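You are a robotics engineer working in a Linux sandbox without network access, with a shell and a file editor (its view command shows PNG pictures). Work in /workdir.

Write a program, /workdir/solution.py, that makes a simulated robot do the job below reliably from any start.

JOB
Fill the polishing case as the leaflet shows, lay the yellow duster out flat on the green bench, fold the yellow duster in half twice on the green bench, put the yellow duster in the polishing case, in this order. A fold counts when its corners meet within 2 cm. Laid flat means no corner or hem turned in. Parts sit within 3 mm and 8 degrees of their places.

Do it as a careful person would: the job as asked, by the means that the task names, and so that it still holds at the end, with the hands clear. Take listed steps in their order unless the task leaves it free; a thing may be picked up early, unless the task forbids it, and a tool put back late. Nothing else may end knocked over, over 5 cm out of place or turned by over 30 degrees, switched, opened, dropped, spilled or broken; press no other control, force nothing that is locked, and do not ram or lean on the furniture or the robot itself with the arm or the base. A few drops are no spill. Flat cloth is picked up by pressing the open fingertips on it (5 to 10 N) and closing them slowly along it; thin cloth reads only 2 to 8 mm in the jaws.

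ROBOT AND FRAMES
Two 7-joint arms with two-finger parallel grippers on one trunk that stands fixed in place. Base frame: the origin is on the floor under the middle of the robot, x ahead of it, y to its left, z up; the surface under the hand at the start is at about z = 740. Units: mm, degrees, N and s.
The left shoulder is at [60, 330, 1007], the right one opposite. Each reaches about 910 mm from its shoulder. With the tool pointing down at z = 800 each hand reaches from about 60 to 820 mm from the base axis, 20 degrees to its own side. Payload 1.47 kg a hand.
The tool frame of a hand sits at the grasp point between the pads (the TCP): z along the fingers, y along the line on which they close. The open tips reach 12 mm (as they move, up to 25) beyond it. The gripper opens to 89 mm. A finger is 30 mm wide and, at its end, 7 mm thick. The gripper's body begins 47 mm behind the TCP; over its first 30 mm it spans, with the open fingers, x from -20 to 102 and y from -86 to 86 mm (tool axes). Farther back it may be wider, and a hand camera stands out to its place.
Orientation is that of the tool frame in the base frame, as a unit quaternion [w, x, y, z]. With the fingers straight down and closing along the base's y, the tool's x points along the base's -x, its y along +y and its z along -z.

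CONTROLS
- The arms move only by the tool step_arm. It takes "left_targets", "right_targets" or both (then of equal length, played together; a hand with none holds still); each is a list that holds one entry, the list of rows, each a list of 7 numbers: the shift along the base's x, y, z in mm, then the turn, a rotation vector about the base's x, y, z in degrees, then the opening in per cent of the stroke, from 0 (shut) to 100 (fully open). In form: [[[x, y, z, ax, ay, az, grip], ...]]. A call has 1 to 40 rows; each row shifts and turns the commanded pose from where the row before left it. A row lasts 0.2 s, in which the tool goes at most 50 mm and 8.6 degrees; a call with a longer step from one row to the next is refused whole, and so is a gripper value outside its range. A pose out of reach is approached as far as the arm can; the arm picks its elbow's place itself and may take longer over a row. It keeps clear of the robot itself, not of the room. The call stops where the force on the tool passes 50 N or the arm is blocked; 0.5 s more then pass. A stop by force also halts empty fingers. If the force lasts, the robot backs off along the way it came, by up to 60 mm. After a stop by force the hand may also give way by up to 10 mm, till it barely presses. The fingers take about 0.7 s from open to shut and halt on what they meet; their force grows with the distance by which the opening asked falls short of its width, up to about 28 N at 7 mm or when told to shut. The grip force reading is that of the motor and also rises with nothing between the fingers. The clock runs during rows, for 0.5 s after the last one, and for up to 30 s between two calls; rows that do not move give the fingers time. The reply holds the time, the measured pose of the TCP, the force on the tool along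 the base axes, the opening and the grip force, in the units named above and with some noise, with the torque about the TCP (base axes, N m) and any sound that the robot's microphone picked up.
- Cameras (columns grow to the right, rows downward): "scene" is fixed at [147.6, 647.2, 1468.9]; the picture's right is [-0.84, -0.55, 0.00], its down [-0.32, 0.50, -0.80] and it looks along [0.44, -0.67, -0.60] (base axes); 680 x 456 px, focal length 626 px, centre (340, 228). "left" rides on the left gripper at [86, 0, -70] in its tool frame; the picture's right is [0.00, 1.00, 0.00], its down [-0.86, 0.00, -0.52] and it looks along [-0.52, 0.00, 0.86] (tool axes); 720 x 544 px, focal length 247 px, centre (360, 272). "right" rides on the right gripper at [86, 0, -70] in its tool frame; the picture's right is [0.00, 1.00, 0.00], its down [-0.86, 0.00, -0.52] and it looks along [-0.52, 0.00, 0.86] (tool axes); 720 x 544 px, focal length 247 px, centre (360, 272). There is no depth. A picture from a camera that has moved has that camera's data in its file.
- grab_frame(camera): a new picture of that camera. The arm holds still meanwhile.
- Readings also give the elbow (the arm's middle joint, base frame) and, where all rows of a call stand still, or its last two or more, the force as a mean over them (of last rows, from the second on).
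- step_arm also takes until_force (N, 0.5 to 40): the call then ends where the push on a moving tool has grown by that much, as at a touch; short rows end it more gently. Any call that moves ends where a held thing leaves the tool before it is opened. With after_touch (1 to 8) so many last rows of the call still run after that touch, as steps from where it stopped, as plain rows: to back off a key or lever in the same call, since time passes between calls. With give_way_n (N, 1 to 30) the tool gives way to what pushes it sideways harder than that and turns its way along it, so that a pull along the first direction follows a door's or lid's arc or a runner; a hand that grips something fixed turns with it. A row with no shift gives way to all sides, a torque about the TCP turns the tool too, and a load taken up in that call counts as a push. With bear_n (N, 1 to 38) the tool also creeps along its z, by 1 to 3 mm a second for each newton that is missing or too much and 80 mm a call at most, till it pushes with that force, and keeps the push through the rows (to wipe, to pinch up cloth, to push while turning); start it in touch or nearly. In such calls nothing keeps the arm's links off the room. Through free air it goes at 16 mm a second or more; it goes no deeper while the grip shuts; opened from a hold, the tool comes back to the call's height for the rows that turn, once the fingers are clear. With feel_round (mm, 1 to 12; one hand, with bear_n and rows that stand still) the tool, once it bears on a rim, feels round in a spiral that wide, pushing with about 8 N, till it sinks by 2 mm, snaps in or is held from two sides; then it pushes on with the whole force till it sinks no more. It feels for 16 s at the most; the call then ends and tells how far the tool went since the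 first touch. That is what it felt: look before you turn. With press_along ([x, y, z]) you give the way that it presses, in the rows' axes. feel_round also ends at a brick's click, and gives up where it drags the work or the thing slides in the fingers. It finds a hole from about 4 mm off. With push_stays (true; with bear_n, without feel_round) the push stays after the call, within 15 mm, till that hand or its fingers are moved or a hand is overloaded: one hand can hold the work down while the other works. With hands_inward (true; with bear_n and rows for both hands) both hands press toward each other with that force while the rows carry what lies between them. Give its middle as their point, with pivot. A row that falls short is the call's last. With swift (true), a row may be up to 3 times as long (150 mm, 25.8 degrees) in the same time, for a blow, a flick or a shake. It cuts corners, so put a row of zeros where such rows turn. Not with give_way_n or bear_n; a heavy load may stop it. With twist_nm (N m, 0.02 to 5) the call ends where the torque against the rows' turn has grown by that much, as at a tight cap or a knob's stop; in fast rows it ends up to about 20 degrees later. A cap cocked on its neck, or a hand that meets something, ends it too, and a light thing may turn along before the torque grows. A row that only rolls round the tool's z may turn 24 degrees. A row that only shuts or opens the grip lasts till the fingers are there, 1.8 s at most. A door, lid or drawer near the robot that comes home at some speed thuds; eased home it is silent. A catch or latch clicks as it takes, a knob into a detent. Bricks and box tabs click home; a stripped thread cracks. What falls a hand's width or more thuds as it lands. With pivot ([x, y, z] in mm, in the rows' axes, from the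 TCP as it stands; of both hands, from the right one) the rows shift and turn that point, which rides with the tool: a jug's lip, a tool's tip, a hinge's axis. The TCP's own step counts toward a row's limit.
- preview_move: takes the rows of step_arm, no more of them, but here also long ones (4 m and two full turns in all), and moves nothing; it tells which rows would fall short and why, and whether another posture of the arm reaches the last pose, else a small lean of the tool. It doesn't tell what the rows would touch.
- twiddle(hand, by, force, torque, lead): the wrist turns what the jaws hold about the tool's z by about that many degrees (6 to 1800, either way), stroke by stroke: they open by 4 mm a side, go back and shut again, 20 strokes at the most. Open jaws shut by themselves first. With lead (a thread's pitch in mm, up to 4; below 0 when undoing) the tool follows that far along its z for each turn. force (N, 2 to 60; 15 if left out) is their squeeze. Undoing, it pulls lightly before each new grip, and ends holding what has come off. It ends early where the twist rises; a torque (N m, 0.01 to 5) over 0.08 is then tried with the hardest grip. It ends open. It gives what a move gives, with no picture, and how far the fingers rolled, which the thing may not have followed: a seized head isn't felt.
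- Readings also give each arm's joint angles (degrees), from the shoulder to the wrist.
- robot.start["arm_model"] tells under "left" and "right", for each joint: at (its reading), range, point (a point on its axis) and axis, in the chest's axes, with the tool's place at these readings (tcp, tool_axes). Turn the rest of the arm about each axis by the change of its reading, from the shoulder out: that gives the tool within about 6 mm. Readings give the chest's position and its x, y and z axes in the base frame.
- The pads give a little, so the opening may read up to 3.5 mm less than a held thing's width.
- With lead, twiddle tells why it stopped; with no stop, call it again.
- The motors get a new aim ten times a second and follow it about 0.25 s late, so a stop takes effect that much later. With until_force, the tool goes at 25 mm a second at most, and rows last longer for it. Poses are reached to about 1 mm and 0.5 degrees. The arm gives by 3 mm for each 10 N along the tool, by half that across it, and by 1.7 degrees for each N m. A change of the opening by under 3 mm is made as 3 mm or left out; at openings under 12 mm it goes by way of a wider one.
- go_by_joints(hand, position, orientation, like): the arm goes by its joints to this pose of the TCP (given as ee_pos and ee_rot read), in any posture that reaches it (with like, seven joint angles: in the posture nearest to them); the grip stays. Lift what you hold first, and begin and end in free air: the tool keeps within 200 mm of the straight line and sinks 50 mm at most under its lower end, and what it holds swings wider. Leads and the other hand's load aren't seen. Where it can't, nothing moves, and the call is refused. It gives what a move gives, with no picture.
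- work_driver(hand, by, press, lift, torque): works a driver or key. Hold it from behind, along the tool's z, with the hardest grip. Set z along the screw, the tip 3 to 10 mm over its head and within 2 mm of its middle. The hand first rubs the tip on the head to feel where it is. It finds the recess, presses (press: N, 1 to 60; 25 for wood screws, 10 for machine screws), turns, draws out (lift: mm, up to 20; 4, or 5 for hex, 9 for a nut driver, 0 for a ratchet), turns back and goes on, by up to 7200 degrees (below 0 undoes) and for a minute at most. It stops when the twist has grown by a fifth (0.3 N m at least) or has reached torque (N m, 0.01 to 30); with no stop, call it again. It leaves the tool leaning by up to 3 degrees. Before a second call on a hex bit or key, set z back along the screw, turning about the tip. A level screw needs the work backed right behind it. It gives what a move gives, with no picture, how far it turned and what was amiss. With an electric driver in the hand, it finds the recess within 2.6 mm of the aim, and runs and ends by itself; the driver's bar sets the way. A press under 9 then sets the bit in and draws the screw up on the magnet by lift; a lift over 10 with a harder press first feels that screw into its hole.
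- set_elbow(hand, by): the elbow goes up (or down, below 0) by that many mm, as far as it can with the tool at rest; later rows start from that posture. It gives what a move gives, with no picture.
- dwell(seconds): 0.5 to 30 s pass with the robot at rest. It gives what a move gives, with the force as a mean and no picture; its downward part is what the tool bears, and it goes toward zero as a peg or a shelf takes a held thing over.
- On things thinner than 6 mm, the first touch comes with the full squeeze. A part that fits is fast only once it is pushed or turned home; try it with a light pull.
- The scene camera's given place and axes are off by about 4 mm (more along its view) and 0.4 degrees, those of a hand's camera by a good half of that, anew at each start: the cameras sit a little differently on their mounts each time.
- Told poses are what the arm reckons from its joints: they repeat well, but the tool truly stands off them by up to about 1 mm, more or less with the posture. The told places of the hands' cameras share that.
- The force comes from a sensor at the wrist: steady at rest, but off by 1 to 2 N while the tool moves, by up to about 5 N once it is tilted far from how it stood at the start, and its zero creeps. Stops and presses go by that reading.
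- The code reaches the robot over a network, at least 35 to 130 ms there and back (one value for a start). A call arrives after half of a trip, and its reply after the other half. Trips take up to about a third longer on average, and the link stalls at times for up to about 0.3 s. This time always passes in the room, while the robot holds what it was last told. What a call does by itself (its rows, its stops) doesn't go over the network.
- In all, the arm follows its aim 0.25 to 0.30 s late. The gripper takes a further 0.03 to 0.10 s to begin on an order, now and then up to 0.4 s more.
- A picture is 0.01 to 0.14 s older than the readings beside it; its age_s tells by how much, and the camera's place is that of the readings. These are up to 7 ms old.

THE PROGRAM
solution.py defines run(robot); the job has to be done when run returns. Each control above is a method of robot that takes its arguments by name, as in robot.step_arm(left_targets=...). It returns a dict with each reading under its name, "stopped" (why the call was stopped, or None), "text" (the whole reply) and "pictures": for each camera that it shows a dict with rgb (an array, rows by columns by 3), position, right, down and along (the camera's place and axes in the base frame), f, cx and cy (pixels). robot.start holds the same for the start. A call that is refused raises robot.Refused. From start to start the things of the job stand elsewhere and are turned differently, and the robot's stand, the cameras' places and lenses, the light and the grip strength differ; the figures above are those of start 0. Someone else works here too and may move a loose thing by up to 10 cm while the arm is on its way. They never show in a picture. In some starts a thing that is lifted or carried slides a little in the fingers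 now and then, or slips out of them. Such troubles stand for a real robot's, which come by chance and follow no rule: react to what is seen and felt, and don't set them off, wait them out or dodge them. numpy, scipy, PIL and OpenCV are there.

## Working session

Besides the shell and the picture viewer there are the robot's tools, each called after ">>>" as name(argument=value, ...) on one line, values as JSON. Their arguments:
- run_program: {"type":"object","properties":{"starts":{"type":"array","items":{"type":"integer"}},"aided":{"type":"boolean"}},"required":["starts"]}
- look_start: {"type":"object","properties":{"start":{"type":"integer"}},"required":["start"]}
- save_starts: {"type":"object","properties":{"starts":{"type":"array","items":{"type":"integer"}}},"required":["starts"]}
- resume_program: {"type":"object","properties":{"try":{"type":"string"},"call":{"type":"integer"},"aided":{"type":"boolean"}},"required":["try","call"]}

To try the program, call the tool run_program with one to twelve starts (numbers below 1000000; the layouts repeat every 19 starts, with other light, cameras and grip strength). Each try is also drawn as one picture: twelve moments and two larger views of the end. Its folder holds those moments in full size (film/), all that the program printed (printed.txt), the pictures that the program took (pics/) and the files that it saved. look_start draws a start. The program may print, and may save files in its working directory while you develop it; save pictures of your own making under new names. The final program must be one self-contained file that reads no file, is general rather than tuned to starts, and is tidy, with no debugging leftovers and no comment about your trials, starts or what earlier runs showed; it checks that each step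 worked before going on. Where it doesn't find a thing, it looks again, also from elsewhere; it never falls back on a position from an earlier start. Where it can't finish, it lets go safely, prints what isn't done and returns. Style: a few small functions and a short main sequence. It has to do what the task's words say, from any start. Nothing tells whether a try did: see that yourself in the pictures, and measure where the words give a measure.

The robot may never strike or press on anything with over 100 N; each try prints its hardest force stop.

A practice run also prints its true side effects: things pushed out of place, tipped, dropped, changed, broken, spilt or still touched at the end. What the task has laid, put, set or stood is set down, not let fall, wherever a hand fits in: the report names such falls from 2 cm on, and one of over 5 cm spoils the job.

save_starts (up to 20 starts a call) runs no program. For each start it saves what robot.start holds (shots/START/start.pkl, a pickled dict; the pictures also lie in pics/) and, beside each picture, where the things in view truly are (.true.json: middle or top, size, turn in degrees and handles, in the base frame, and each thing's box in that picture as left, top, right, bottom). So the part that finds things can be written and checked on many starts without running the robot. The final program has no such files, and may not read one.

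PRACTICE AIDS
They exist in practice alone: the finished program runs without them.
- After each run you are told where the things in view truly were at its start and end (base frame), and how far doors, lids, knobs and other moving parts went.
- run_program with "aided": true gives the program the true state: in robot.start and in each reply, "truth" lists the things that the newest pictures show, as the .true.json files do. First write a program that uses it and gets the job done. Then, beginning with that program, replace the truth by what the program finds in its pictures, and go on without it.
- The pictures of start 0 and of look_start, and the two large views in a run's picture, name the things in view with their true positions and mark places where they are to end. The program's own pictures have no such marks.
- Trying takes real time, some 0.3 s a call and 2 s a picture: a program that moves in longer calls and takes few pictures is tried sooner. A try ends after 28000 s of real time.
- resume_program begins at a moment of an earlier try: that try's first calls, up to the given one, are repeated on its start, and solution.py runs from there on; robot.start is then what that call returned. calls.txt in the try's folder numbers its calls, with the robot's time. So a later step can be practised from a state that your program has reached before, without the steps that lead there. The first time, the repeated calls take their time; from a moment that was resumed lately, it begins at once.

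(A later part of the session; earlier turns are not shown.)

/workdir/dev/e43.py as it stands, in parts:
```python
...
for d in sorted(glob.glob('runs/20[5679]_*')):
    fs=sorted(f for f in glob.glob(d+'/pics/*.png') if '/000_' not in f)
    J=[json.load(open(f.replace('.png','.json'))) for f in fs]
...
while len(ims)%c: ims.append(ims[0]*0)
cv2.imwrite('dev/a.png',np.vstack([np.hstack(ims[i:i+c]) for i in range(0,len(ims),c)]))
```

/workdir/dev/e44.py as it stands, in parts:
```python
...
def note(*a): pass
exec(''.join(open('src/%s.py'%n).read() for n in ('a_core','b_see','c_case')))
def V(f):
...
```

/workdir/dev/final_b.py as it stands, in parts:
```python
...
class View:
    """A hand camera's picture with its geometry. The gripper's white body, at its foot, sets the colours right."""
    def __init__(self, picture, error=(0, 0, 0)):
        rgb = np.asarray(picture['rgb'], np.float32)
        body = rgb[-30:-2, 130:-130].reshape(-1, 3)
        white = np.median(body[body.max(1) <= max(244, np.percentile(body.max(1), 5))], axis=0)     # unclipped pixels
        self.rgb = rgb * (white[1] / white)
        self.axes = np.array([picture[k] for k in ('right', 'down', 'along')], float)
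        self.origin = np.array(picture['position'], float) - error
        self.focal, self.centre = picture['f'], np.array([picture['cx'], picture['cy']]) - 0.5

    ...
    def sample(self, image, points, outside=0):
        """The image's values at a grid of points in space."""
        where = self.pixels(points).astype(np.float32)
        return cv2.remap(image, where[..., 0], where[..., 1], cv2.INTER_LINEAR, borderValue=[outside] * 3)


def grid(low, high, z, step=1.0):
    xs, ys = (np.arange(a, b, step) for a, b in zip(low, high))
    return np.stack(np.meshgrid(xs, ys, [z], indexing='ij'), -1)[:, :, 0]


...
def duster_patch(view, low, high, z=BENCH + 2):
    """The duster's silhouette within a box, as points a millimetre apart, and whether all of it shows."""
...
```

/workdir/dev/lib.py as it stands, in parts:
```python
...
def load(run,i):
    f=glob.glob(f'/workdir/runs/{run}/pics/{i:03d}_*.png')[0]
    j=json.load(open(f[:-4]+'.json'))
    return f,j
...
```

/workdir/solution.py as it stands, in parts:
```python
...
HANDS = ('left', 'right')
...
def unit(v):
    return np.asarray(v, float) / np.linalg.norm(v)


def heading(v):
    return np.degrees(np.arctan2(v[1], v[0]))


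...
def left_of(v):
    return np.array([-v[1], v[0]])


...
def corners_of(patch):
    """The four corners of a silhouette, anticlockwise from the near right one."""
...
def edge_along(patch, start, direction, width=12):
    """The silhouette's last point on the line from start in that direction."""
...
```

>>> run_program(starts=[353,354,355,356,357,358,359,360,361,362,364,365])

```text
start 353: the program ran to its end; ended at 514 s after 322 calls; force stops 0; side effects: none; picture: runs/212_start353/film.png
truly, at the start (base frame, mm): white compound bar middle [357.0, -161.0, 783.0], turned 160.0 degrees; red compound bar middle [380.0, -300.0, 783.0], turned 72.0 degrees; blue compound bar middle [348.0, -207.0, 783.0], turned 34.0 degrees; hard buffing wheel middle [377.0, -453.0, 762.0], turned 164.0 degrees; yellow duster middle [657.0, 249.0, 753.0], its own corners [[525.0, 217.0, 741.0], [731.0, 146.0, 741.0], [781.0, 294.0, 741.0], [591.0, 363.0, 741.0]], 41% lying open; green bench top [695.0, -242.0, 740.0], turned -90.0 degrees; polishing case top [534.0, -267.0, 758.0], turned -90.0 degrees; polishing board middle [492.0, -315.0, 746.0], turned -90.0 degrees; polishing case middle [534.0, -315.0, 779.0], turned -90.0 degrees
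truly, at the end (base frame, mm): white compound bar middle [457.0, -414.0, 805.0], turned 90.0 degrees; red compound bar middle [497.0, -413.0, 805.0], turned 90.0 degrees; blue compound bar middle [538.0, -414.0, 805.0], turned 90.0 degrees; hard buffing wheel middle [595.0, -414.0, 784.0], turned -178.0 degrees; yellow duster middle [537.0, -268.0, 762.0], its own corners [[463.0, -194.0, 759.0], [473.0, -196.0, 759.0], [471.0, -204.0, 767.0], [468.0, -204.0, 767.0]], 28% lying open; green bench top [695.0, -242.0, 740.0], turned -90.0 degrees; polishing case top [534.0, -268.0, 758.0], turned -90.0 degrees; polishing case middle [534.0, -315.0, 779.0], turned -90.0 degrees; polishing board middle [492.0, -315.0, 746.0], turned -90.0 degrees; red tape gun middle [694.0, 529.0, 769.0], turned 10.0 degrees
truly, parts that move: brown carton back bottom flap turns from 90 (shut) to 0 (open) degrees: 0 at the start, 0 to 0 on the way, 0 at the end; brown carton back wall turns from 90 (shut) to 0 (open) degrees: 178 at the start, 178 to 178 on the way, 178 at the end

start 354: the program ran to its end; ended at 559 s after 338 calls; force stops 0; side effects: none; picture: runs/212_start354/film.png
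truly, at the start (base frame, mm): white compound bar middle [398.0, -114.0, 783.0], turned 48.0 degrees; red compound bar middle [349.0, -118.0, 783.0], turned -7.0 degrees; blue compound bar middle [398.0, -323.0, 783.0], turned -142.0 degrees; hard buffing wheel middle [373.0, -260.0, 762.0], turned -90.0 degrees; yellow duster middle [651.0, 336.0, 753.0], its own corners [[532.0, 270.0, 741.0], [750.0, 256.0, 741.0], [759.0, 413.0, 741.0], [558.0, 428.0, 741.0]], 39% lying open; green bench top [695.0, -92.0, 740.0], turned -90.0 degrees; polishing case top [534.0, -117.0, 758.0], turned -90.0 degrees; polishing case middle [534.0, -165.0, 779.0], turned -90.0 degrees; polishing board middle [492.0, -165.0, 746.0], turned -90.0 degrees
truly, at the end (base frame, mm): white compound bar middle [458.0, -263.0, 805.0], turned 90.0 degrees; red compound bar middle [498.0, -263.0, 805.0], turned 90.0 degrees; blue compound bar middle [538.0, -263.0, 805.0], turned -90.0 degrees; hard buffing wheel middle [595.0, -263.0, 784.0], turned -100.0 degrees; yellow duster middle [535.0, -115.0, 762.0], its own corners [[458.0, -45.0, 759.0], [467.0, -49.0, 759.0], [466.0, -47.0, 762.0], [462.0, -45.0, 762.0]], 27% lying open; green bench top [695.0, -92.0, 740.0], turned -90.0 degrees; polishing case top [534.0, -117.0, 758.0], turned -90.0 degrees; polishing case middle [534.0, -165.0, 779.0], turned -90.0 degrees

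start 355: the program ran to its end; ended at 524 s after 312 calls; force stops 0; side effects: none; picture: runs/212_start355/film.png
truly, at the start (base frame, mm): white compound bar middle [424.0, -115.0, 783.0], turned -55.0 degrees; red compound bar middle [393.0, -183.0, 783.0], turned 14.0 degrees; blue compound bar middle [452.0, -482.0, 755.0], turned -6.0 degrees; hard buffing wheel middle [411.0, -300.0, 762.0], turned -162.0 degrees; yellow duster middle [673.0, 247.0, 753.0], its own corners [[542.0, 212.0, 741.0], [749.0, 146.0, 741.0], [796.0, 296.0, 741.0], [605.0, 359.0, 741.0]], 40% lying open; green bench top [745.0, -192.0, 740.0], turned -90.0 degrees; polishing case top [584.0, -217.0, 758.0], turned -90.0 degrees; polishing board middle [542.0, -265.0, 746.0], turned -90.0 degrees; polishing case middle [584.0, -265.0, 779.0], turned -90.0 degrees
truly, at the end (base frame, mm): white compound bar middle [506.0, -360.0, 805.0], turned -90.0 degrees; red compound bar middle [546.0, -360.0, 805.0], turned -90.0 degrees; blue compound bar middle [586.0, -360.0, 805.0], turned -90.0 degrees; hard buffing wheel middle [644.0, -360.0, 784.0], turned -162.0 degrees; yellow duster middle [588.0, -212.0, 766.0], its own corners [[508.0, -150.0, 759.0], [518.0, -157.0, 759.0], [518.0, -148.0, 762.0], [512.0, -147.0, 762.0]], 27% lying open; green bench top [745.0, -192.0, 740.0], turned -90.0 degrees; polishing case top [582.0, -215.0, 758.0], turned -90.0 degrees; polishing case middle [582.0, -262.0, 779.0], turned -90.0 degrees; polishing board middle [542.0, -265.0, 746.0], turned -90.0 degrees

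start 356: the program ran to its end; ended at 660 s after 395 calls; force stops 0; side effects: none; picture: runs/212_start356/film.png
truly, at the start (base frame, mm): white compound bar middle [328.0, -61.0, 783.0], turned 22.0 degrees; red compound bar middle [324.0, -121.0, 783.0], turned 32.0 degrees; blue compound bar middle [297.0, -252.0, 783.0], turned 106.0 degrees; hard buffing wheel middle [292.0, -330.0, 762.0], turned -29.0 degrees; yellow duster middle [605.0, 330.0, 753.0], its own corners [[510.0, 233.0, 741.0], [723.0, 283.0, 741.0], [687.0, 434.0, 741.0], [489.0, 392.0, 741.0]], 40% lying open; green bench top [645.0, -142.0, 740.0], turned -90.0 degrees; polishing case top [484.0, -167.0, 758.0], turned -90.0 degrees; polishing case middle [484.0, -215.0, 779.0], turned -90.0 degrees; polishing board middle [442.0, -215.0, 746.0], turned -90.0 degrees; polishing leaflet middle [737.0, -229.0, 873.0], turned -93.0 degrees
truly, at the end (base frame, mm): white compound bar middle [408.0, -313.0, 805.0], turned -90.0 degrees; red compound bar middle [448.0, -312.0, 805.0], turned -90.0 degrees; blue compound bar middle [488.0, -312.0, 805.0], turned 90.0 degrees; hard buffing wheel middle [546.0, -313.0, 784.0], turned -22.0 degrees; yellow duster middle [487.0, -168.0, 763.0], its own corners [[410.0, -99.0, 759.0], [422.0, -100.0, 759.0], [417.0, -102.0, 765.0], [412.0, -100.0, 765.0]], 28% lying open; polishing case top [484.0, -167.0, 758.0], turned -90.0 degrees; polishing case middle [484.0, -215.0, 779.0], turned -90.0 degrees; polishing board middle [442.0, -215.0, 746.0], turned -90.0 degrees; red tape gun middle [644.0, 629.0, 769.0], turned 10.0 degrees

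start 357: the program ran to its end; ended at 497 s after 318 calls; force stops 0; side effects: none; picture: runs/212_start357/film.png
truly, at the start (base frame, mm): white compound bar middle [344.0, -166.0, 783.0], turned 176.0 degrees; red compound bar middle [400.0, -218.0, 783.0], turned -103.0 degrees; blue compound bar middle [351.0, -283.0, 783.0], turned -65.0 degrees; hard buffing wheel middle [369.0, -443.0, 762.0], turned 7.0 degrees; yellow duster middle [627.0, 235.0, 753.0], its own corners [[512.0, 161.0, 741.0], [730.0, 162.0, 741.0], [729.0, 318.0, 741.0], [528.0, 321.0, 741.0]], 40% lying open; green bench top [695.0, -242.0, 740.0], turned -90.0 degrees; polishing case top [534.0, -268.0, 758.0], turned -90.0 degrees; polishing case middle [534.0, -315.0, 779.0], turned -90.0 degrees; polishing board middle [492.0, -315.0, 746.0], turned -90.0 degrees; polishing leaflet middle [826.0, -307.0, 873.0], turned -76.0 degrees
truly, at the end (base frame, mm): white compound bar middle [457.0, -412.0, 805.0], turned 89.0 degrees; red compound bar middle [497.0, -412.0, 805.0], turned -90.0 degrees; blue compound bar middle [537.0, -412.0, 805.0], turned -90.0 degrees; hard buffing wheel middle [595.0, -412.0, 784.0], turned 35.0 degrees; yellow duster middle [539.0, -261.0, 761.0], its own corners [[459.0, -194.0, 759.0], [469.0, -195.0, 759.0], [470.0, -195.0, 765.0], [463.0, -193.0, 763.0]], 27% lying open; green bench top [695.0, -242.0, 740.0], turned -90.0 degrees; polishing case top [534.0, -266.0, 758.0], turned -90.0 degrees; polishing case middle [534.0, -314.0, 779.0], turned -90.0 degrees; polishing board middle [492.0, -315.0, 746.0], turned -90.0 degrees; red tape gun middle [694.0, 529.0, 769.0], turned 10.0 degrees
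truly, parts that move: brown carton back wall turns from 90 (shut) to 0 (open) degrees: 178 at the start, 178 to 178 on the way, 178 at the end

start 358: the program ran to its end; ended at 623 s after 346 calls; force stops 0; side effects: none; picture: runs/212_start358/film.png
truly, at the start (base frame, mm): white compound bar middle [254.0, -163.0, 783.0], turned -33.0 degrees; red compound bar middle [274.0, -208.0, 783.0], turned -90.0 degrees; blue compound bar middle [259.0, -423.0, 783.0], turned -118.0 degrees; hard buffing wheel middle [269.0, -290.0, 762.0], turned 18.0 degrees; yellow duster middle [614.0, 292.0, 753.0], its own corners [[521.0, 194.0, 741.0], [732.0, 246.0, 741.0], [694.0, 398.0, 741.0], [498.0, 352.0, 741.0]], 40% lying open; green bench top [595.0, -192.0, 740.0], turned -90.0 degrees; polishing case top [434.0, -217.0, 758.0], turned -90.0 degrees; polishing case middle [434.0, -265.0, 779.0], turned -90.0 degrees; polishing board middle [392.0, -265.0, 746.0], turned -90.0 degrees; polishing leaflet middle [685.0, -280.0, 873.0], turned -97.0 degrees
truly, at the end (base frame, mm): white compound bar middle [358.0, -362.0, 805.0], turned -90.0 degrees; red compound bar middle [398.0, -363.0, 805.0], turned -90.0 degrees; blue compound bar middle [438.0, -363.0, 805.0], turned -91.0 degrees; hard buffing wheel middle [496.0, -363.0, 784.0], turned 9.0 degrees; yellow duster middle [438.0, -212.0, 762.0], its own corners [[357.0, -136.0, 759.0], [369.0, -140.0, 759.0], [372.0, -152.0, 766.0], [367.0, -148.0, 767.0]], 27% lying open; polishing case top [434.0, -217.0, 758.0], turned -90.0 degrees; polishing case middle [434.0, -265.0, 779.0], turned -90.0 degrees; red tape gun middle [594.0, 579.0, 769.0], turned 10.0 degrees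; polishing board middle [392.0, -265.0, 746.0], turned -90.0 degrees; polishing leaflet middle [685.0, -280.0, 873.0], turned -97.0 degrees
truly, parts that move: brown carton back bottom flap turns from 90 (shut) to 0 (open) degrees: 0 at the start, 0 to 0 on the way, 0 at the end; brown carton right wall turns from 90 (shut) to 0 (open) degrees: 2 at the start, 2 to 2 on the way, 2 at the end; brown carton back wall turns from 90 (shut) to 0 (open) degrees: 178 at the start, 178 to 178 on the way, 178 at the end

start 359: the program ran to its end; ended at 591 s after 352 calls; force stops 0; side effects: none; picture: runs/212_start359/film.png
truly, at the start (base frame, mm): white compound bar middle [335.0, -95.0, 783.0], turned 59.0 degrees; red compound bar middle [330.0, -11.0, 751.0], turned 177.0 degrees; blue compound bar middle [351.0, -226.0, 783.0], turned -88.0 degrees; hard buffing wheel middle [325.0, -162.0, 762.0], turned -70.0 degrees; yellow duster middle [648.0, 306.0, 753.0], its own corners [[543.0, 219.0, 741.0], [759.0, 245.0, 741.0], [740.0, 401.0, 741.0], [540.0, 379.0, 741.0]], 40% lying open; green bench top [645.0, -142.0, 740.0], turned -90.0 degrees; polishing case top [484.0, -167.0, 758.0], turned -90.0 degrees; polishing case middle [484.0, -215.0, 779.0], turned -90.0 degrees; polishing board middle [442.0, -215.0, 746.0], turned -90.0 degrees; polishing leaflet middle [744.0, -188.0, 873.0], turned -88.0 degrees
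truly, at the end (base frame, mm): white compound bar middle [409.0, -312.0, 805.0], turned 90.0 degrees; red compound bar middle [449.0, -311.0, 805.0], turned 90.0 degrees; blue compound bar middle [489.0, -311.0, 805.0], turned -90.0 degrees; hard buffing wheel middle [547.0, -311.0, 784.0], turned -107.0 degrees; yellow duster middle [486.0, -163.0, 762.0], its own corners [[407.0, -94.0, 760.0], [419.0, -97.0, 759.0], [415.0, -95.0, 763.0], [413.0, -92.0, 762.0]], 27% lying open; green bench top [645.0, -142.0, 740.0], turned -90.0 degrees; polishing case top [485.0, -166.0, 758.0], turned -90.0 degrees; polishing case middle [485.0, -213.0, 779.0], turned -90.0 degrees; polishing board middle [442.0, -215.0, 746.0], turned -90.0 degrees; red tape gun middle [644.0, 629.0, 769.0], turned 10.0 degrees

start 360: the program ran to its end; ended at 592 s after 354 calls; force stops 0; side effects: none; picture: runs/212_start360/film.png
truly, at the start (base frame, mm): white compound bar middle [301.0, -63.0, 783.0], turned -104.0 degrees; red compound bar middle [336.0, -127.0, 783.0], turned 125.0 degrees; blue compound bar middle [324.0, -176.0, 783.0], turned -90.0 degrees; hard buffing wheel middle [276.0, -269.0, 758.0], turned -116.0 degrees; yellow duster middle [627.0, 425.0, 753.0], its own corners [[498.0, 382.0, 741.0], [710.0, 329.0, 741.0], [747.0, 481.0, 741.0], [553.0, 533.0, 741.0]], 40% lying open; green bench top [645.0, -92.0, 740.0], turned -90.0 degrees; polishing case top [484.0, -117.0, 758.0], turned -90.0 degrees; polishing case middle [484.0, -165.0, 779.0], turned -90.0 degrees; polishing board middle [442.0, -165.0, 746.0], turned -90.0 degrees; polishing leaflet middle [790.0, -144.0, 873.0], turned -76.0 degrees
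truly, at the end (base frame, mm): white compound bar middle [409.0, -262.0, 805.0], turned -89.0 degrees; red compound bar middle [449.0, -262.0, 805.0], turned 90.0 degrees; blue compound bar middle [490.0, -263.0, 805.0], turned -90.0 degrees; hard buffing wheel middle [548.0, -262.0, 784.0], turned -20.0 degrees; yellow duster middle [484.0, -112.0, 762.0], its own corners [[418.0, -32.0, 759.0], [426.0, -33.0, 759.0], [417.0, -41.0, 762.0], [414.0, -39.0, 762.0]], 26% lying open; green bench top [645.0, -92.0, 740.0], turned -90.0 degrees; polishing case top [485.0, -117.0, 758.0], turned -90.0 degrees; polishing case middle [485.0, -164.0, 779.0], turned -90.0 degrees

start 361: the program ran to its end; ended at 488 s after 302 calls; force stops 1, the hardest at 50 N; side effects: none; picture: runs/212_start361/film.png
truly, at the start (base frame, mm): white compound bar middle [391.0, -273.0, 783.0], turned 133.0 degrees; red compound bar middle [359.0, -195.0, 783.0], turned 77.0 degrees; blue compound bar middle [365.0, -415.0, 783.0], turned 171.0 degrees; hard buffing wheel middle [329.0, -339.0, 758.0], turned -69.0 degrees; yellow duster middle [709.0, 323.0, 753.0], its own corners [[587.0, 263.0, 741.0], [803.0, 237.0, 741.0], [821.0, 393.0, 741.0], [621.0, 420.0, 741.0]], 40% lying open; green bench top [695.0, -192.0, 740.0], turned -90.0 degrees; polishing case top [534.0, -218.0, 758.0], turned -90.0 degrees; polishing case middle [534.0, -265.0, 779.0], turned -90.0 degrees; polishing board middle [492.0, -265.0, 746.0], turned -90.0 degrees; polishing leaflet middle [838.0, -200.0, 873.0], turned -104.0 degrees
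truly, at the end (base frame, mm): white compound bar middle [459.0, -363.0, 805.0], turned 90.0 degrees; red compound bar middle [499.0, -363.0, 805.0], turned 90.0 degrees; blue compound bar middle [539.0, -363.0, 805.0], turned -90.0 degrees; hard buffing wheel middle [597.0, -362.0, 784.0], turned -39.0 degrees; yellow duster middle [538.0, -214.0, 761.0], its own corners [[464.0, -139.0, 759.0], [473.0, -141.0, 759.0], [470.0, -148.0, 763.0], [465.0, -147.0, 762.0]], 27% lying open; green bench top [695.0, -192.0, 740.0], turned -90.0 degrees; polishing case top [535.0, -217.0, 758.0], turned -90.0 degrees; polishing case middle [535.0, -265.0, 779.0], turned -90.0 degrees; polishing board middle [492.0, -265.0, 746.0], turned -90.0 degrees; red tape gun middle [694.0, 579.0, 769.0], turned 10.0 degrees

start 362: the program ran to its end; ended at 530 s after 330 calls; force stops 0; side effects: none; picture: runs/212_start362/film.png
truly, at the start (base frame, mm): white compound bar middle [390.0, -189.0, 771.0], turned -172.0 degrees; red compound bar middle [431.0, -245.0, 783.0], turned -28.0 degrees; blue compound bar middle [379.0, -531.0, 771.0], turned -52.0 degrees; hard buffing wheel middle [423.0, -460.0, 762.0], turned -90.0 degrees; yellow duster middle [714.0, 233.0, 753.0], its own corners [[601.0, 157.0, 741.0], [819.0, 162.0, 741.0], [814.0, 319.0, 741.0], [613.0, 317.0, 741.0]], 40% lying open; green bench top [745.0, -292.0, 740.0], turned -90.0 degrees; polishing case top [584.0, -317.0, 758.0], turned -90.0 degrees; polishing case middle [584.0, -365.0, 779.0], turned -90.0 degrees; polishing board middle [542.0, -365.0, 746.0], turned -90.0 degrees
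truly, at the end (base frame, mm): white compound bar middle [523.0, -457.0, 805.0], turned 91.0 degrees; red compound bar middle [564.0, -456.0, 805.0], turned -88.0 degrees; blue compound bar middle [603.0, -455.0, 805.0], turned -89.0 degrees; hard buffing wheel middle [662.0, -454.0, 784.0], turned -74.0 degrees; yellow duster middle [596.0, -303.0, 762.0], its own corners [[515.0, -230.0, 760.0], [522.0, -239.0, 759.0], [537.0, -236.0, 766.0], [533.0, -230.0, 765.0]], 27% lying open; polishing case top [596.0, -310.0, 758.0], turned -89.0 degrees; polishing case middle [597.0, -357.0, 779.0], turned -89.0 degrees; polishing board middle [557.0, -358.0, 746.0], turned -88.0 degrees; red tape gun middle [744.0, 479.0, 769.0], turned 10.0 degrees
truly, parts that move: brown carton right bottom flap turns from 90 (shut) to 0 (open) degrees: -0 at the start, -0 to -0 on the way, -0 at the end; brown carton back bottom flap turns from 90 (shut) to 0 (open) degrees: 0 at the start, 0 to 0 on the way, 0 at the end; brown carton right wall turns from 90 (shut) to 0 (open) degrees: 2 at the start, 2 to 2 on the way, 2 at the end; brown carton back wall turns from 90 (shut) to 0 (open) degrees: 178 at the start, 178 to 178 on the way, 178 at the end

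start 364: the program ran to its end; ended at 683 s after 397 calls; force stops 0; side effects: none; picture: runs/212_start364/film.png
truly, at the start (base frame, mm): white compound bar middle [306.0, -245.0, 783.0], turned 136.0 degrees; red compound bar middle [339.0, -62.0, 783.0], turned -1.0 degrees; blue compound bar middle [295.0, -202.0, 783.0], turned -176.0 degrees; hard buffing wheel middle [306.0, -356.0, 762.0], turned 94.0 degrees; yellow duster middle [582.0, 388.0, 753.0], its own corners [[479.0, 299.0, 741.0], [695.0, 329.0, 741.0], [672.0, 485.0, 741.0], [472.0, 459.0, 741.0]], 40% lying open; green bench top [645.0, -142.0, 740.0], turned -90.0 degrees; polishing case top [484.0, -167.0, 758.0], turned -90.0 degrees; polishing case middle [484.0, -215.0, 779.0], turned -90.0 degrees; polishing board middle [442.0, -215.0, 746.0], turned -90.0 degrees; polishing leaflet middle [766.0, -93.0, 873.0], turned -91.0 degrees
truly, at the end (base frame, mm): white compound bar middle [408.0, -312.0, 805.0], turned 89.0 degrees; red compound bar middle [449.0, -313.0, 805.0], turned 90.0 degrees; blue compound bar middle [489.0, -313.0, 805.0], turned 90.0 degrees; hard buffing wheel middle [546.0, -312.0, 784.0], turned 110.0 degrees; yellow duster middle [486.0, -161.0, 762.0], its own corners [[418.0, -84.0, 760.0], [427.0, -90.0, 759.0], [416.0, -89.0, 763.0], [414.0, -89.0, 762.0]], 26% lying open; green bench top [645.0, -142.0, 740.0], turned -90.0 degrees; polishing case top [484.0, -167.0, 758.0], turned -90.0 degrees; polishing case middle [484.0, -215.0, 779.0], turned -90.0 degrees; polishing board middle [442.0, -215.0, 746.0], turned -90.0 degrees; red tape gun middle [644.0, 629.0, 769.0], turned 10.0 degrees
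truly, parts that move: brown carton back bottom flap turns from 90 (shut) to 0 (open) degrees: 0 at the start, 0 to 0 on the way, 0 at the end

start 365: the program ran to its end; ended at 536 s after 296 calls; force stops 0; side effects: none; picture: runs/212_start365/film.png
truly, at the start (base frame, mm): white compound bar middle [398.0, -209.0, 783.0], turned -22.0 degrees; red compound bar middle [407.0, -101.0, 783.0], turned 65.0 degrees; blue compound bar middle [426.0, -266.0, 783.0], turned -4.0 degrees; hard buffing wheel middle [404.0, -334.0, 762.0], turned -163.0 degrees; yellow duster middle [706.0, 368.0, 753.0], its own corners [[589.0, 299.0, 741.0], [807.0, 291.0, 741.0], [812.0, 448.0, 741.0], [611.0, 458.0, 741.0]], 39% lying open; green bench top [745.0, -142.0, 740.0], turned -90.0 degrees; polishing case top [584.0, -167.0, 758.0], turned -90.0 degrees; polishing board middle [542.0, -215.0, 746.0], turned -90.0 degrees; polishing case middle [584.0, -215.0, 779.0], turned -90.0 degrees
truly, at the end (base frame, mm): white compound bar middle [508.0, -310.0, 805.0], turned -92.0 degrees; red compound bar middle [548.0, -311.0, 805.0], turned 89.0 degrees; blue compound bar middle [589.0, -312.0, 805.0], turned -92.0 degrees; hard buffing wheel middle [646.0, -313.0, 784.0], turned -162.0 degrees; yellow duster middle [588.0, -162.0, 762.0], its own corners [[520.0, -85.0, 759.0], [532.0, -91.0, 759.0], [521.0, -97.0, 766.0], [525.0, -91.0, 769.0]], 27% lying open; green bench top [745.0, -142.0, 740.0], turned -90.0 degrees; polishing case top [587.0, -166.0, 758.0], turned -91.0 degrees; polishing case middle [586.0, -214.0, 779.0], turned -91.0 degrees
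```

```bash
cd /workdir; cat > dev/e45.py <<'EOF'
import json,numpy as np,cv2,sys,glob
exec(''.join(open('src/%s.py'%n).read() for n in ('a_core','b_see','c_case','d_cloth')))
def V(f):
    j=json.load(open(f.replace('.png','.json'))); j['rgb']=cv2.imread(f)[...,::-1]
    return View(j)
rows=[]
for run in sys.argv[1:]:
    d='runs/'+run.replace('_','_start')
    fs=sorted(f for f in glob.glob(d+'/pics/*.png') if '/000_' not in f)
    J=[json.load(open(f.replace('.png','.json'))) for f in fs]
    i=[i for i,(f,j) in enumerate(zip(fs,J)) if 'right' in f and j['position'][2]<880 and j['along'][1]>0.6 and abs(j['right'][2])>0.2][-1]
    out=[cv2.resize(cv2.imread(fs[k])[160:370,250:460],(240,240)) for k in (i-2,i-1)]
    ks=[k for k in range(i+1,len(fs)) if 'left' in fs[k] and abs(J[k]['position'][2]-1040)<3]
    for k,z in ((ks[0],742),(ks[-1],742),(len(fs)-1,760)):
        v=V(fs[k]); p,_=duster_patch(v,(150,-450),(900,800),z); lo=(p.min(0)+p.max(0))/2-96
        im=v.sample(v.rgb,grid(lo,lo+191.9,z,0.8)); g=im.mean(2); im=im*(1+2*(g-cv2.GaussianBlur(g,(0,0),8))/g.clip(20))[...,None].clip(0.3,1.3)*170/np.median(g[90:150,90:150])*0.8
        out.append(np.ascontiguousarray(im.clip(0,255).astype(np.uint8)[...,::-1].transpose(1,0,2)[::-1]))
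    r=np.hstack(out); cv2.putText(r,run,(3,12),0,0.45,(0,0,255)); rows.append(r)
cv2.imwrite('dev/a.png',np.vstack(rows))
EOF
python3 dev/e45.py 212_362 212_358 212_353 212_365 207_350
```

```text
(no output)
```

View /workdir/dev/a.png

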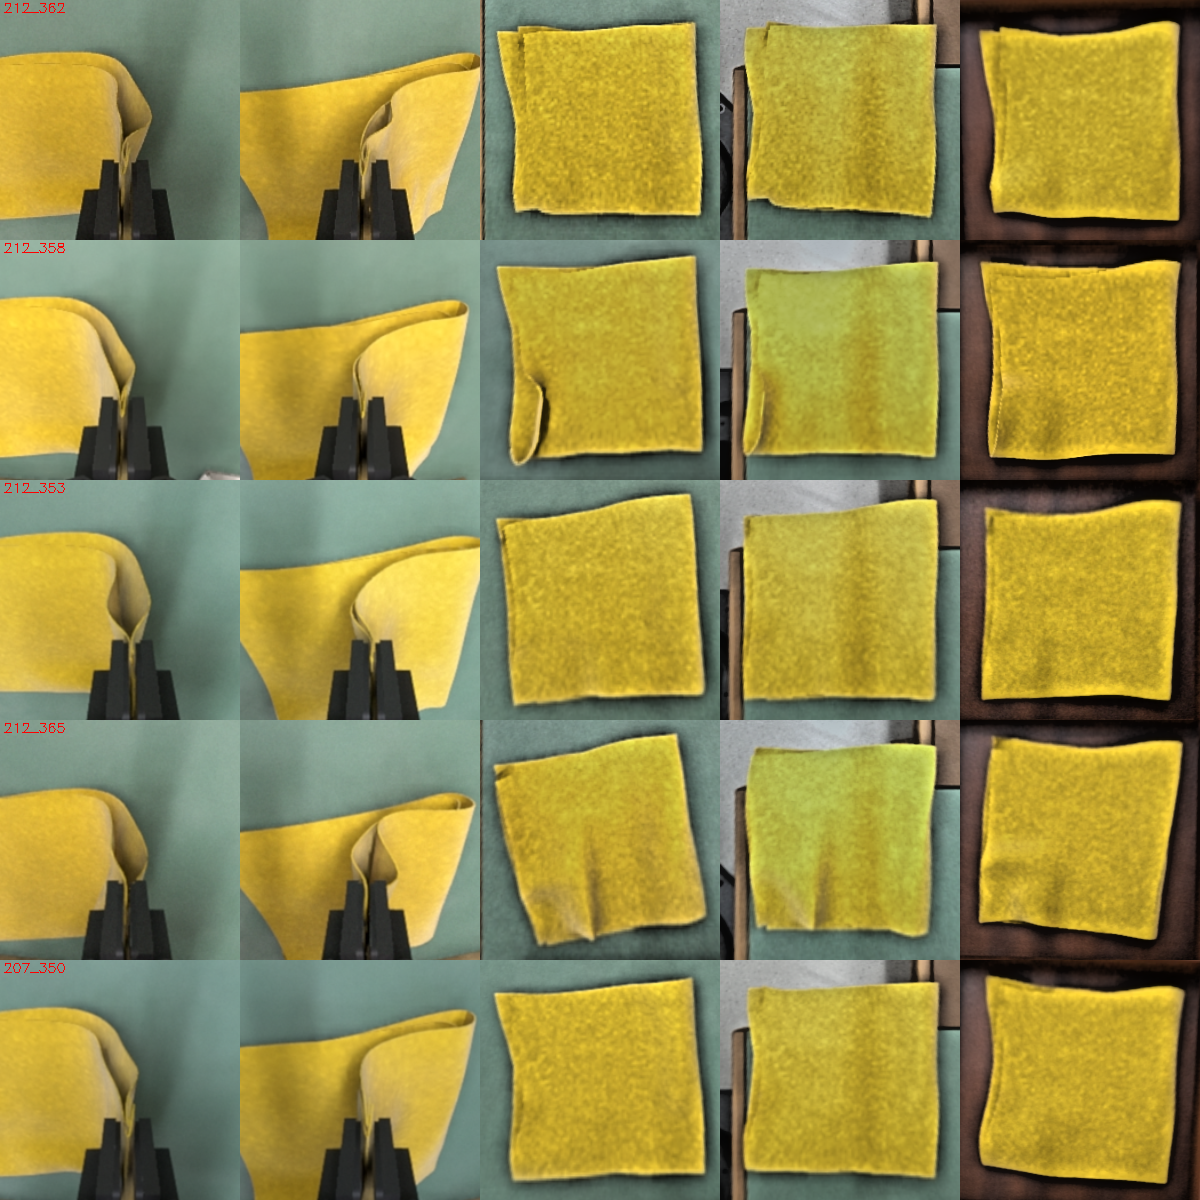

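```bash
cd /workdir; cat > dev/e46.py <<'EOF'
import json,numpy as np,glob,sys
def f(v): return '%3d,%3d'%tuple(np.round(v[:2]))
A=[]
for d in sorted(sum((glob.glob('runs/%s_*'%r) for r in sys.argv[1:]),[])):
    Pr={}
    for l in open(d+'/probes.txt'):
        p=json.loads(l); Pr[p[0]]=p
    if 'case' not in Pr: continue
    C={k:np.array(p[1]) for k,p in Pr.items()}
    ks=[k for k in ('pat','F2','shut','laid','open','case') if k in C]
    print(d[-3:],' | '.join('%s T1 %s B2 %s T2 %s'%(k,f(C[k][0]-C[k][1]),f(C[k][2]-C[k][1]),f(C[k][3]-C[k][1])) for k in ks[1:]),'z',C['laid'][:,2].round().tolist(),'B1-hand',(C['laid'][1]-np.array(Pr['laid'][2][:3])).round().tolist())
    A.append([[C[k][i]-C[k][1] for i in (0,2,3)] for k in ks])
A=np.array(A); 
for i,k in enumerate(ks): print(k,A[:,i,:,:2].mean(0).round(1).tolist(),A[:,i,:,:2].std(0).round(1).tolist())
D=A[:,-1]-A[:,1]; print('d',D[...,:2].mean(0).round(1).tolist(),D[...,:2].std(0).round(1).tolist())
EOF
python3 dev/e46.py 205 206
```

```text
319 F2 T1 -11,  9 B2  -4, 13 T2 -10, 14 | shut T1 -12,  7 B2  -4, 13 T2  -9, 15 | laid T1 -13,  4 B2  -6, -1 T2 -11,  0 | case T1 -12,  3 B2  -5,  1 T2 -11,  1 z [779.0, 771.0, 791.0, 791.0] B1-hand [-43.0, 10.0, -4.0]
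320 F2 T1  -9,  4 B2  -8, 11 T2 -11,  6 | shut T1 -11,  4 B2 -10, 10 T2 -13,  8 | laid T1 -12,  0 B2 -12, -3 T2 -13,  1 | case T1 -10,  2 B2  -7,  4 T2 -13,  1 z [781.0, 775.0, 794.0, 785.0] B1-hand [-41.0, 18.0, 2.0]
321 F2 T1 -10, 10 B2  -9, 12 T2 -15,  6 | shut T1 -10, 11 B2 -10, 13 T2 -15,  8 | laid T1 -13,  3 B2 -13, -2 T2 -18,  0 | case T1 -10,  7 B2 -10,  0 T2 -16, -2 z [787.0, 774.0, 792.0, 784.0] B1-hand [-38.0, 13.0, -2.0]
322 F2 T1  -8,  6 B2   4,  5 T2   0,  8 | shut T1  -9,  4 B2   2,  0 T2  -1,  5 | laid T1  -8,  5 B2   2, -7 T2  -1, -3 | case T1  -9,  2 B2   4, -4 T2  -1,  0 z [786.0, 784.0, 791.0, 794.0] B1-hand [-50.0, 18.0, 10.0]
323 F2 T1  -6,  5 B2   1,  8 T2  -7, 14 | shut T1  -7,  5 B2   1,  7 T2  -7, 14 | laid T1 -10, -3 B2  -2, -7 T2 -10, -2 | case T1  -8,  1 B2  -2, -6 T2 -11,  0 z [783.0, 774.0, 790.0, 794.0] B1-hand [-42.0, 14.0, -0.0]
324 F2 T1  -8,  5 B2  13,  9 T2   9, 11 | shut T1 -12,  8 B2   8,  6 T2   4,  9 | laid T1 -15,  1 B2   4, -5 T2   1, -2 | case T1 -11,  3 B2   9, -1 T2   5,  3 z [792.0, 782.0, 796.0, 798.0] B1-hand [-47.0, 24.0, 8.0]
326 F2 T1 -10,  2 B2   3,  3 T2  -1,  4 | shut T1 -11,  3 B2   2,  2 T2  -2,  4 | laid T1  -8,  6 B2   0, -8 T2  -3, -6 | case T1  -9,  3 B2   2, -6 T2  -2, -4 z [783.0, 784.0, 793.0, 794.0] B1-hand [-43.0, 21.0, 9.0]
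327 F2 T1 -10,  5 B2  -1,  5 T2  -4,  7 | shut T1 -10,  4 B2  -1,  2 T2  -4,  5 | laid T1 -13,  0 B2  -5,-12 T2  -8, -9 | case T1 -11,  1 B2  -2, -6 T2  -6, -3 z [785.0, 778.0, 792.0, 794.0] B1-hand [-42.0, 23.0, 4.0]
328 F2 T1 -11,  5 B2  -8,  7 T2 -11,  7 | shut T1 -12,  4 B2  -8,  5 T2 -11,  6 | laid T1 -13,  0 B2  -9, -9 T2 -13, -3 | case T1 -12,  1 B2  -8, -2 T2 -12, -1 z [783.0, 776.0, 792.0, 787.0] B1-hand [-40.0, 18.0, 2.0]
329 F2 T1  -9,  7 B2   3,  4 T2   0,  7 | shut T1 -10,  8 B2   3,  2 T2   0,  6 | laid T1  -8,  7 B2   4, -5 T2   1, -2 | case T1  -9,  6 B2   3, -5 T2   0, -1 z [790.0, 784.0, 792.0, 795.0] B1-hand [-52.0, 17.0, 9.0]
330 F2 T1  -9,  6 B2  -3,  7 T2  -6,  6 | shut T1 -10,  4 B2  -3,  1 T2  -6,  4 | laid T1  -9,  3 B2  -5,-11 T2  -7, -4 | case T1 -10,  2 B2  -4, -6 T2  -8, -5 z [784.0, 781.0, 792.0, 789.0] B1-hand [-45.0, 18.0, 6.0]
332 F2 T1  -8,  5 B2 -14,  1 T2 -16,  1 | shut T1  -8,  6 B2 -15, -1 T2 -14,  2 | laid T1  -8,  3 B2 -14, -3 T2 -14, -1 | case T1  -9,  4 B2 -15, -8 T2 -16, -5 z [796.0, 792.0, 793.0, 794.0] B1-hand [-38.0, 16.0, 16.0]
333 F2 T1  -7,  4 B2   1,  3 T2  -2,  4 | shut T1  -9,  9 B2  -1,  2 T2  -4,  5 | laid T1 -10,  3 B2  -2, -8 T2  -5, -6 | case T1 -10,  4 B2  -2, -7 T2  -5, -5 z [789.0, 781.0, 791.0, 792.0] B1-hand [-48.0, 19.0, 8.0]
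334 F2 T1 -10,  7 B2   7, 10 T2   1, 11 | shut T1 -11,  7 B2   5,  8 T2   1, 10 | laid T1 -10,  5 B2   5, -2 T2   1,  0 | case T1 -10,  5 B2   7,  3 T2   1,  4 z [785.0, 780.0, 792.0, 793.0] B1-hand [-46.0, 17.0, 6.0]
335 F2 T1  -9,  9 B2 -15,  3 T2 -20, 11 | shut T1 -10,  9 B2 -16,  1 T2 -21, 10 | laid T1 -10,  5 B2 -15, -2 T2 -20,  3 | case T1  -8,  5 B2 -13, -7 T2 -20,  1 z [792.0, 785.0, 788.0, 794.0] B1-hand [-36.0, 11.0, 10.0]
336 F2 T1  -8,  9 B2   1,  3 T2  -5,  7 | shut T1  -9, 10 B2   0,  2 T2  -5,  6 | laid T1  -7,  6 B2   3,-14 T2  -5, -8 | case T1 -10,  4 B2   0,-10 T2  -6, -6 z [790.0, 782.0, 797.0, 797.0] B1-hand [-48.0, 19.0, 8.0]
337 F2 T1 -12, 10 B2   3,  9 T2  -4,  8 | shut T1 -12, 10 B2   2,  6 T2  -4,  8 | laid T1 -13,  6 B2   0, -6 T2  -7, -3 | case T1 -11,  7 B2   3, -7 T2  -5, -4 z [788.0, 779.0, 793.0, 793.0] B1-hand [-43.0, 16.0, 4.0]
338 F2 T1 -10,  5 B2  -3,  2 T2  -9,  5 | shut T1 -10,  4 B2  -3,  0 T2  -8,  3 | laid T1 -10,  2 B2  -6, -9 T2 -11, -5 | case T1 -11,  1 B2  -5,-10 T2 -10, -6 z [786.0, 782.0, 790.0, 792.0] B1-hand [-45.0, 20.0, 8.0]
339 F2 T1 -11,  4 B2  -3,  0 T2  -9, -3 | shut T1 -12,  8 B2  -5, -1 T2 -10,  1 | laid T1 -12,  4 B2  -6,-10 T2 -11, -3 | case T1 -12,  3 B2  -5,-13 T2 -12,-11 z [790.0, 783.0, 791.0, 785.0] B1-hand [-48.0, 21.0, 9.0]
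340 F2 T1 -10,  5 B2   1,  6 T2  -3,  6 | shut T1 -13,  8 B2  -1,  6 T2  -6,  7 | laid T1 -14,  4 B2  -2, -5 T2  -7, -4 | case T1 -13,  3 B2  -1, -5 T2  -7, -4 z [789.0, 783.0, 796.0, 796.0] B1-hand [-45.0, 19.0, 9.0]
341 F2 T1  -5, 11 B2   3,  7 T2   0,  9 | shut T1  -6, 13 B2   2,  7 T2   1,  9 | laid T1  -9,  3 B2  -1,-10 T2  -3, -8 | case T1  -6,  7 B2   2, -8 T2  -2, -5 z [787.0, 774.0, 790.0, 792.0] B1-hand [-47.0, 19.0, -0.0]
342 F2 T1  -5,  5 B2   6,  4 T2   0,  5 | shut T1  -6,  6 B2   5,  2 T2   0,  4 | laid T1  -5,  5 B2   3, -9 T2  -3, -8 | case T1  -7,  2 B2   4, -7 T2  -4, -6 z [788.0, 783.0, 794.0, 795.0] B1-hand [-48.0, 23.0, 9.0]
pat [[-8.8, 6.2], [-0.8, 3.2], [-5.5, 5.0]] [[1.6, 2.6], [6.1, 4.6], [6.0, 4.2]]
F2 [[-8.9, 6.3], [-1.0, 6.0], [-5.6, 7.0]] [[1.9, 2.3], [6.6, 3.5], [6.5, 3.8]]
shut [[-10.0, 6.9], [-2.1, 4.2], [-6.1, 6.8]] [[1.9, 2.7], [6.2, 4.1], [6.0, 3.4]]
laid [[-10.5, 3.3], [-3.5, -6.7], [-7.6, -3.3]] [[2.5, 2.4], [6.0, 3.5], [5.8, 3.2]]
case [[-9.9, 3.5], [-2.0, -5.0], [-7.3, -2.6]] [[1.7, 1.9], [6.1, 4.2], [6.1, 3.5]]
d [[-1.0, -2.8], [-1.0, -11.0], [-1.7, -9.6]] [[1.2, 1.7], [1.3, 2.3], [1.4, 2.5]]
```

```bash
cd /workdir; cat > dev/e47.py <<'EOF'
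import json,numpy as np,cv2,sys,glob,pickle
exec(''.join(open('src/%s.py'%n).read() for n in ('a_core','b_see','c_case','d_cloth')))
def V(f):
    j=json.load(open(f.replace('.png','.json'))); j['rgb']=cv2.imread(f)[...,::-1]
    return View(j)
U={343:[[521,-235],[532,-239],[534,-238],[526,-238]],344:[[465,-134],[479,-136],[464,-143],[462,-140]],348:[[408,-84],[418,-89],[420,-96],[414,-86]],349:[[512,-193],[523,-198],[514,-195],[509,-192]],350:[[485,-136],[493,-144],[501,-148],[497,-144]],351:[[508,-144],[517,-149],[515,-149],[515,-141]],352:[[462,-140],[472,-142],[467,-154],[462,-147]],346:[[506,-98],[516,-102],[511,-98],[509,-97]],
353:[[463,-194],[473,-196],[471,-204],[468,-204]],354:[[458,-45],[467,-49],[466,-47],[462,-45]],355:[[508,-150],[518,-157],[518,-148],[512,-147]],356:[[410,-99],[422,-100],[417,-102],[412,-100]],357:[[459,-194],[469,-195],[470,-195],[463,-193]],358:[[357,-136],[369,-140],[372,-152],[367,-148]],359:[[407,-94],[419,-97],[415,-95],[413,-92]],360:[[418,-32],[426,-33],[417,-41],[414,-39]],361:[[464,-139],[473,-141],[470,-148],[465,-147]],362:[[515,-230],[522,-239],[537,-236],[533,-230]],364:[[418,-84],[427,-90],[416,-89],[414,-89]],365:[[520,-85],[532,-91],[521,-97],[525,-91]]}
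R=[]
for d in sorted(glob.glob('runs/20[567]_*')+glob.glob('runs/212_*')):
    s=int(d[-3:]); c=U.get(s)
    if c is None:
        try: c=[p for p in map(json.loads,open(d+'/probes.txt')) if p[0]=='case'][-1][1]
        except Exception: continue
    c=np.array(c,float)[:,:2]
    fs=sorted(f for f in glob.glob(d+'/pics/*.png') if '/000_' not in f)
    J=[json.load(open(f.replace('.png','.json'))) for f in fs]
    i=[i for i,(f,j) in enumerate(zip(fs,J)) if 'right' in f and j['position'][2]<880 and j['along'][1]>0.6 and abs(j['right'][2])>0.2][-1]
    k=[m for m in range(i) if 'left' in fs[m] and J[m]['position'][2]>1000][-1]
    patch,_=duster_patch(V(fs[k]),(200,-110),(900,400)); corners=corners_of(patch)
    way = unit(corners[3] - corners[2]); across = left_of(way)
    width = (edge_along(patch, corners[2] + way * 30, across) - corners[2]) @ across
    lanes = {'left': 25, 'right': width - 22}
    far = {h: edge_along(patch, corners[2] + across * lanes[h], -way, 15) for h in HANDS}
    near = {h: edge_along(patch, corners[3] + across * lanes[h], way) for h in HANDS}
    seen = {h: duster_patch(V(f), near[h] - 70, near[h] + 70)[0] for h,f in zip(HANDS,(fs[i-1],fs[i]))}
    side = (edge_along(seen['left'], near['left'] - way * 15, -across) - near['left']) @ across + 25
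    on = [(edge_along(seen[h], near[h], way) - near[h]) @ way for h in HANDS]
    L=[np.linalg.norm(far[h]-near[h]) for h in HANDS]
    e=c[2:].mean(0)-c[:2].mean(0)
    gain={'205':1,'206':1.4}.get(d[5:8],1.3); bias=3*(d[5:8] in('207','212'))
    R.append([s,gain,bias,*on,side,*L,width,heading(-way),*e]); print(d[5:8],s,np.round(R[-1][3:],1).tolist())
pickle.dump(R,open('dev/e47.pkl','wb'))
EOF
python3 dev/e47.py; grep -n "short=\|1\.4\|onward" runs/205_start319/solution.py | head; python3 - <<'EOF'
import pickle,numpy as np
R=np.array(pickle.load(open('/workdir/dev/e47.pkl','rb')))
e0=R[:,-2]+(R[:,1]-1)*R[:,3]   # as with gain 1
print('e',R[:,-2].mean(),R[:,-2].std(),'gain1',e0.mean(),e0.std())
names='onL onR side LL LR width head'.split()
for i,n in enumerate(names): print(n,np.corrcoef(R[:,3+i],e0)[0,1].round(2),np.polyfit(R[:,3+i],e0,1)[0].round(2),'| y',np.corrcoef(R[:,3+i],R[:,-1]-R[:,2])[0,1].round(2),np.polyfit(R[:,3+i],R[:,-1]-R[:,2],1)[0].round(2))
EOF
```

```text
205 319 [-5.7, -22.1, -0.4, 309.0, 313.9, 151.9, 5.6, -2.0, -0.5]
205 320 [-9.4, -9.9, -1.1, 305.3, 301.8, 149.6, 4.7, -5.0, 1.5]
205 321 [-11.4, -18.9, -5.8, 312.9, 315.0, 151.2, 5.5, -8.0, -4.5]
205 322 [2.8, -2.6, 0.8, 307.3, 312.0, 156.0, 6.1, 6.0, -3.0]
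205 323 [-3.5, -4.6, 4.6, 302.4, 301.2, 150.0, 4.6, -2.5, -3.5]
205 324 [-10.8, -7.0, -4.9, 306.5, 307.7, 150.9, 5.1, 12.5, -0.5]
205 326 [-5.5, -9.1, -3.3, 307.5, 308.0, 150.5, 5.4, 4.5, -6.5]
205 327 [-9.7, -10.5, -7.1, 309.3, 306.7, 152.1, 4.6, 1.5, -5.0]
205 328 [-6.9, -14.7, 1.8, 311.1, 311.0, 153.5, 5.1, -4.0, -2.0]
205 329 [-6.6, -17.0, 3.7, 308.3, 312.8, 151.3, 5.6, 6.0, -6.0]
205 330 [5.7, -2.3, 4.3, 312.3, 315.7, 155.2, 7.0, -1.0, -6.5]
206 332 [-8.1, -16.0, 2.7, 308.8, 309.0, 156.1, 5.3, -11.0, -8.5]
206 333 [-3.4, -9.4, 0.9, 308.2, 311.6, 154.3, 6.6, 1.5, -8.0]
206 334 [-5.0, -21.9, -2.3, 309.6, 313.3, 152.5, 5.4, 9.0, 1.0]
206 335 [7.6, 4.2, 5.8, 309.4, 314.6, 154.4, 6.5, -12.5, -5.5]
206 336 [7.3, 2.4, -0.4, 303.2, 307.9, 148.2, 4.1, 2.0, -10.0]
206 337 [-4.3, -19.4, -2.7, 308.7, 311.2, 151.2, 6.3, 4.5, -9.0]
206 338 [5.9, 3.2, 4.7, 308.5, 309.7, 156.0, 5.5, -2.0, -8.5]
206 339 [2.6, 2.5, 1.6, 312.8, 311.7, 152.5, 5.3, -2.5, -13.5]
206 340 [-10.5, -1.8, -8.0, 308.3, 304.7, 152.5, 5.2, 2.5, -6.0]
206 341 [4.2, -1.2, 0.8, 304.2, 307.8, 151.4, 6.0, 3.0, -10.0]
206 342 [1.4, -0.7, -2.3, 304.8, 308.1, 153.2, 5.5, 3.5, -7.5]
207 343 [6.8, -2.4, -0.2, 310.2, 312.2, 152.3, 6.6, 3.5, -1.0]
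207 344 [-5.9, -5.3, -2.2, 307.0, 307.0, 151.5, 5.4, -9.0, -6.5]
207 346 [-9.7, -12.9, 1.0, 307.1, 306.3, 152.4, 6.4, -1.0, 2.5]
207 348 [-2.4, -19.8, 6.8, 309.3, 314.6, 154.3, 8.4, 4.0, -4.5]
207 349 [-5.1, -5.5, 2.8, 305.5, 305.3, 149.8, 6.0, -6.0, 2.0]
207 350 [4.8, -12.0, -2.3, 307.2, 311.8, 152.4, 6.2, 10.0, -6.0]
207 351 [-3.7, -12.3, 3.2, 306.4, 311.8, 152.3, 6.2, 2.5, 1.5]
207 352 [-0.2, -5.4, 5.0, 306.9, 306.0, 153.5, 6.3, -2.5, -9.5]
212 353 [-5.8, -10.9, -4.0, 310.3, 314.9, 151.8, 7.2, 1.5, -9.0]
212 354 [-2.1, -13.1, 3.2, 306.7, 311.4, 151.4, 5.6, 1.5, 1.0]
212 355 [8.4, -10.4, 1.8, 308.5, 312.7, 151.3, 6.3, 2.0, 6.0]
212 356 [-7.7, -20.2, -3.1, 308.7, 311.8, 151.6, 5.7, -1.5, -1.5]
212 357 [-6.6, -7.5, 0.8, 306.1, 305.7, 148.5, 4.8, 2.5, 0.5]
212 358 [4.3, -9.6, -1.6, 307.5, 310.4, 155.8, 7.9, 6.5, -12.0]
212 359 [-7.6, -16.1, -2.2, 308.0, 307.2, 152.5, 5.2, 1.0, 2.0]
212 360 [-8.0, -18.6, -0.2, 307.3, 311.8, 149.5, 4.8, -6.5, -7.5]
212 361 [-4.0, -19.6, 7.2, 312.7, 312.6, 154.9, 6.4, -1.0, -7.5]
212 362 [-5.9, -20.1, -3.9, 306.2, 312.8, 150.8, 5.4, 16.5, 1.5]
212 364 [-2.8, -15.3, 5.6, 306.5, 310.6, 151.1, 8.1, -7.5, -2.0]
212 365 [-6.3, -24.4, 5.1, 307.7, 311.2, 156.5, 8.7, -3.0, -6.0]
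751:def fold_second(rig, site, bite=56, short=46):
791:        onward = (edge_along(seen[hand], near[hand], way) - near[hand]) @ way
792:        note('near', hand, onward, sideways)
793:        near[hand] += way * np.clip(onward * (1.4 if hand == 'left' and onward < 0 else 1), -20, 20) + across * np.clip(sideways, -12, 12)
e 0.4642857142857143 5.936562314070621 gain1 0.01758580987495506 6.2581580342401155
onL 0.29 0.31 | y -0.27 -0.21
onR 0.05 0.04 | y -0.21 -0.12
side -0.29 -0.48 | y -0.1 -0.12
LL -0.17 -0.46 | y -0.14 -0.26
LR 0.14 0.25 | y -0.13 -0.16
width -0.08 -0.24 | y -0.31 -0.66
head -0.01 -0.04 | y -0.28 -1.21
```

```bash
cd /workdir; python3 - <<'EOF'
import numpy as np,itertools
r=np.random.default_rng(0); n=200000
N=lambda m,s:r.normal(m,s,(n,2))
def sp(P): return np.max([np.linalg.norm(a-b,axis=1) for a,b in itertools.combinations(P,2)],axis=0)
def sim(ex,ey,tr,t1=(-8.9,6),t2=(-4.3,1),sx=6):
    T1=N(t1,(1.8,2.3)); c=T1/2+N((ex,ey),(sx,3.8)); d=N(t2,(1.8,2.8))
    P=[T1*0,T1,c-d/2,c+d/2]; a=sp(P)>20
    s=N((-1,tr),(1.2,2.2)); Q=[P[0],P[1]+N((-1,tr*0.27),(1,1.5)),P[2]+s,P[3]+s*0.87]; b=sp(Q)>20
    return '%.3f %.3f %.3f'%(a.mean(),b.mean(),(a|b).mean())
print('now',sim(1,6,-11))
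for ex in (-1,0,1): print(ex,[ (ey,sim(ex,ey,-11)) for ey in (3,4.5,6,7.5)])
print('no transfer shift',sim(0,1,-2), 'half',sim(0,2.5,-6))
print('T1 y 1',sim(0,4.5,-11,(-8.9,2),(-4.3,-1)), 'split',sim(0,4.5,-11,(-6.6,2),(-6.6,-1)))
EOF
```

```text
now 0.084 0.073 0.119
-1 [(3, '0.061 0.104 0.125'), (4.5, '0.077 0.083 0.118'), (6, '0.103 0.070 0.128'), (7.5, '0.143 0.064 0.159')]
0 [(3, '0.054 0.107 0.124'), (4.5, '0.067 0.084 0.113'), (6, '0.090 0.068 0.119'), (7.5, '0.129 0.061 0.147')]
1 [(3, '0.051 0.116 0.130'), (4.5, '0.064 0.090 0.116'), (6, '0.084 0.073 0.118'), (7.5, '0.119 0.064 0.141')]
no transfer shift 0.045 0.064 0.070 half 0.051 0.067 0.080
T1 y 1 0.051 0.072 0.088 split 0.051 0.071 0.087
```

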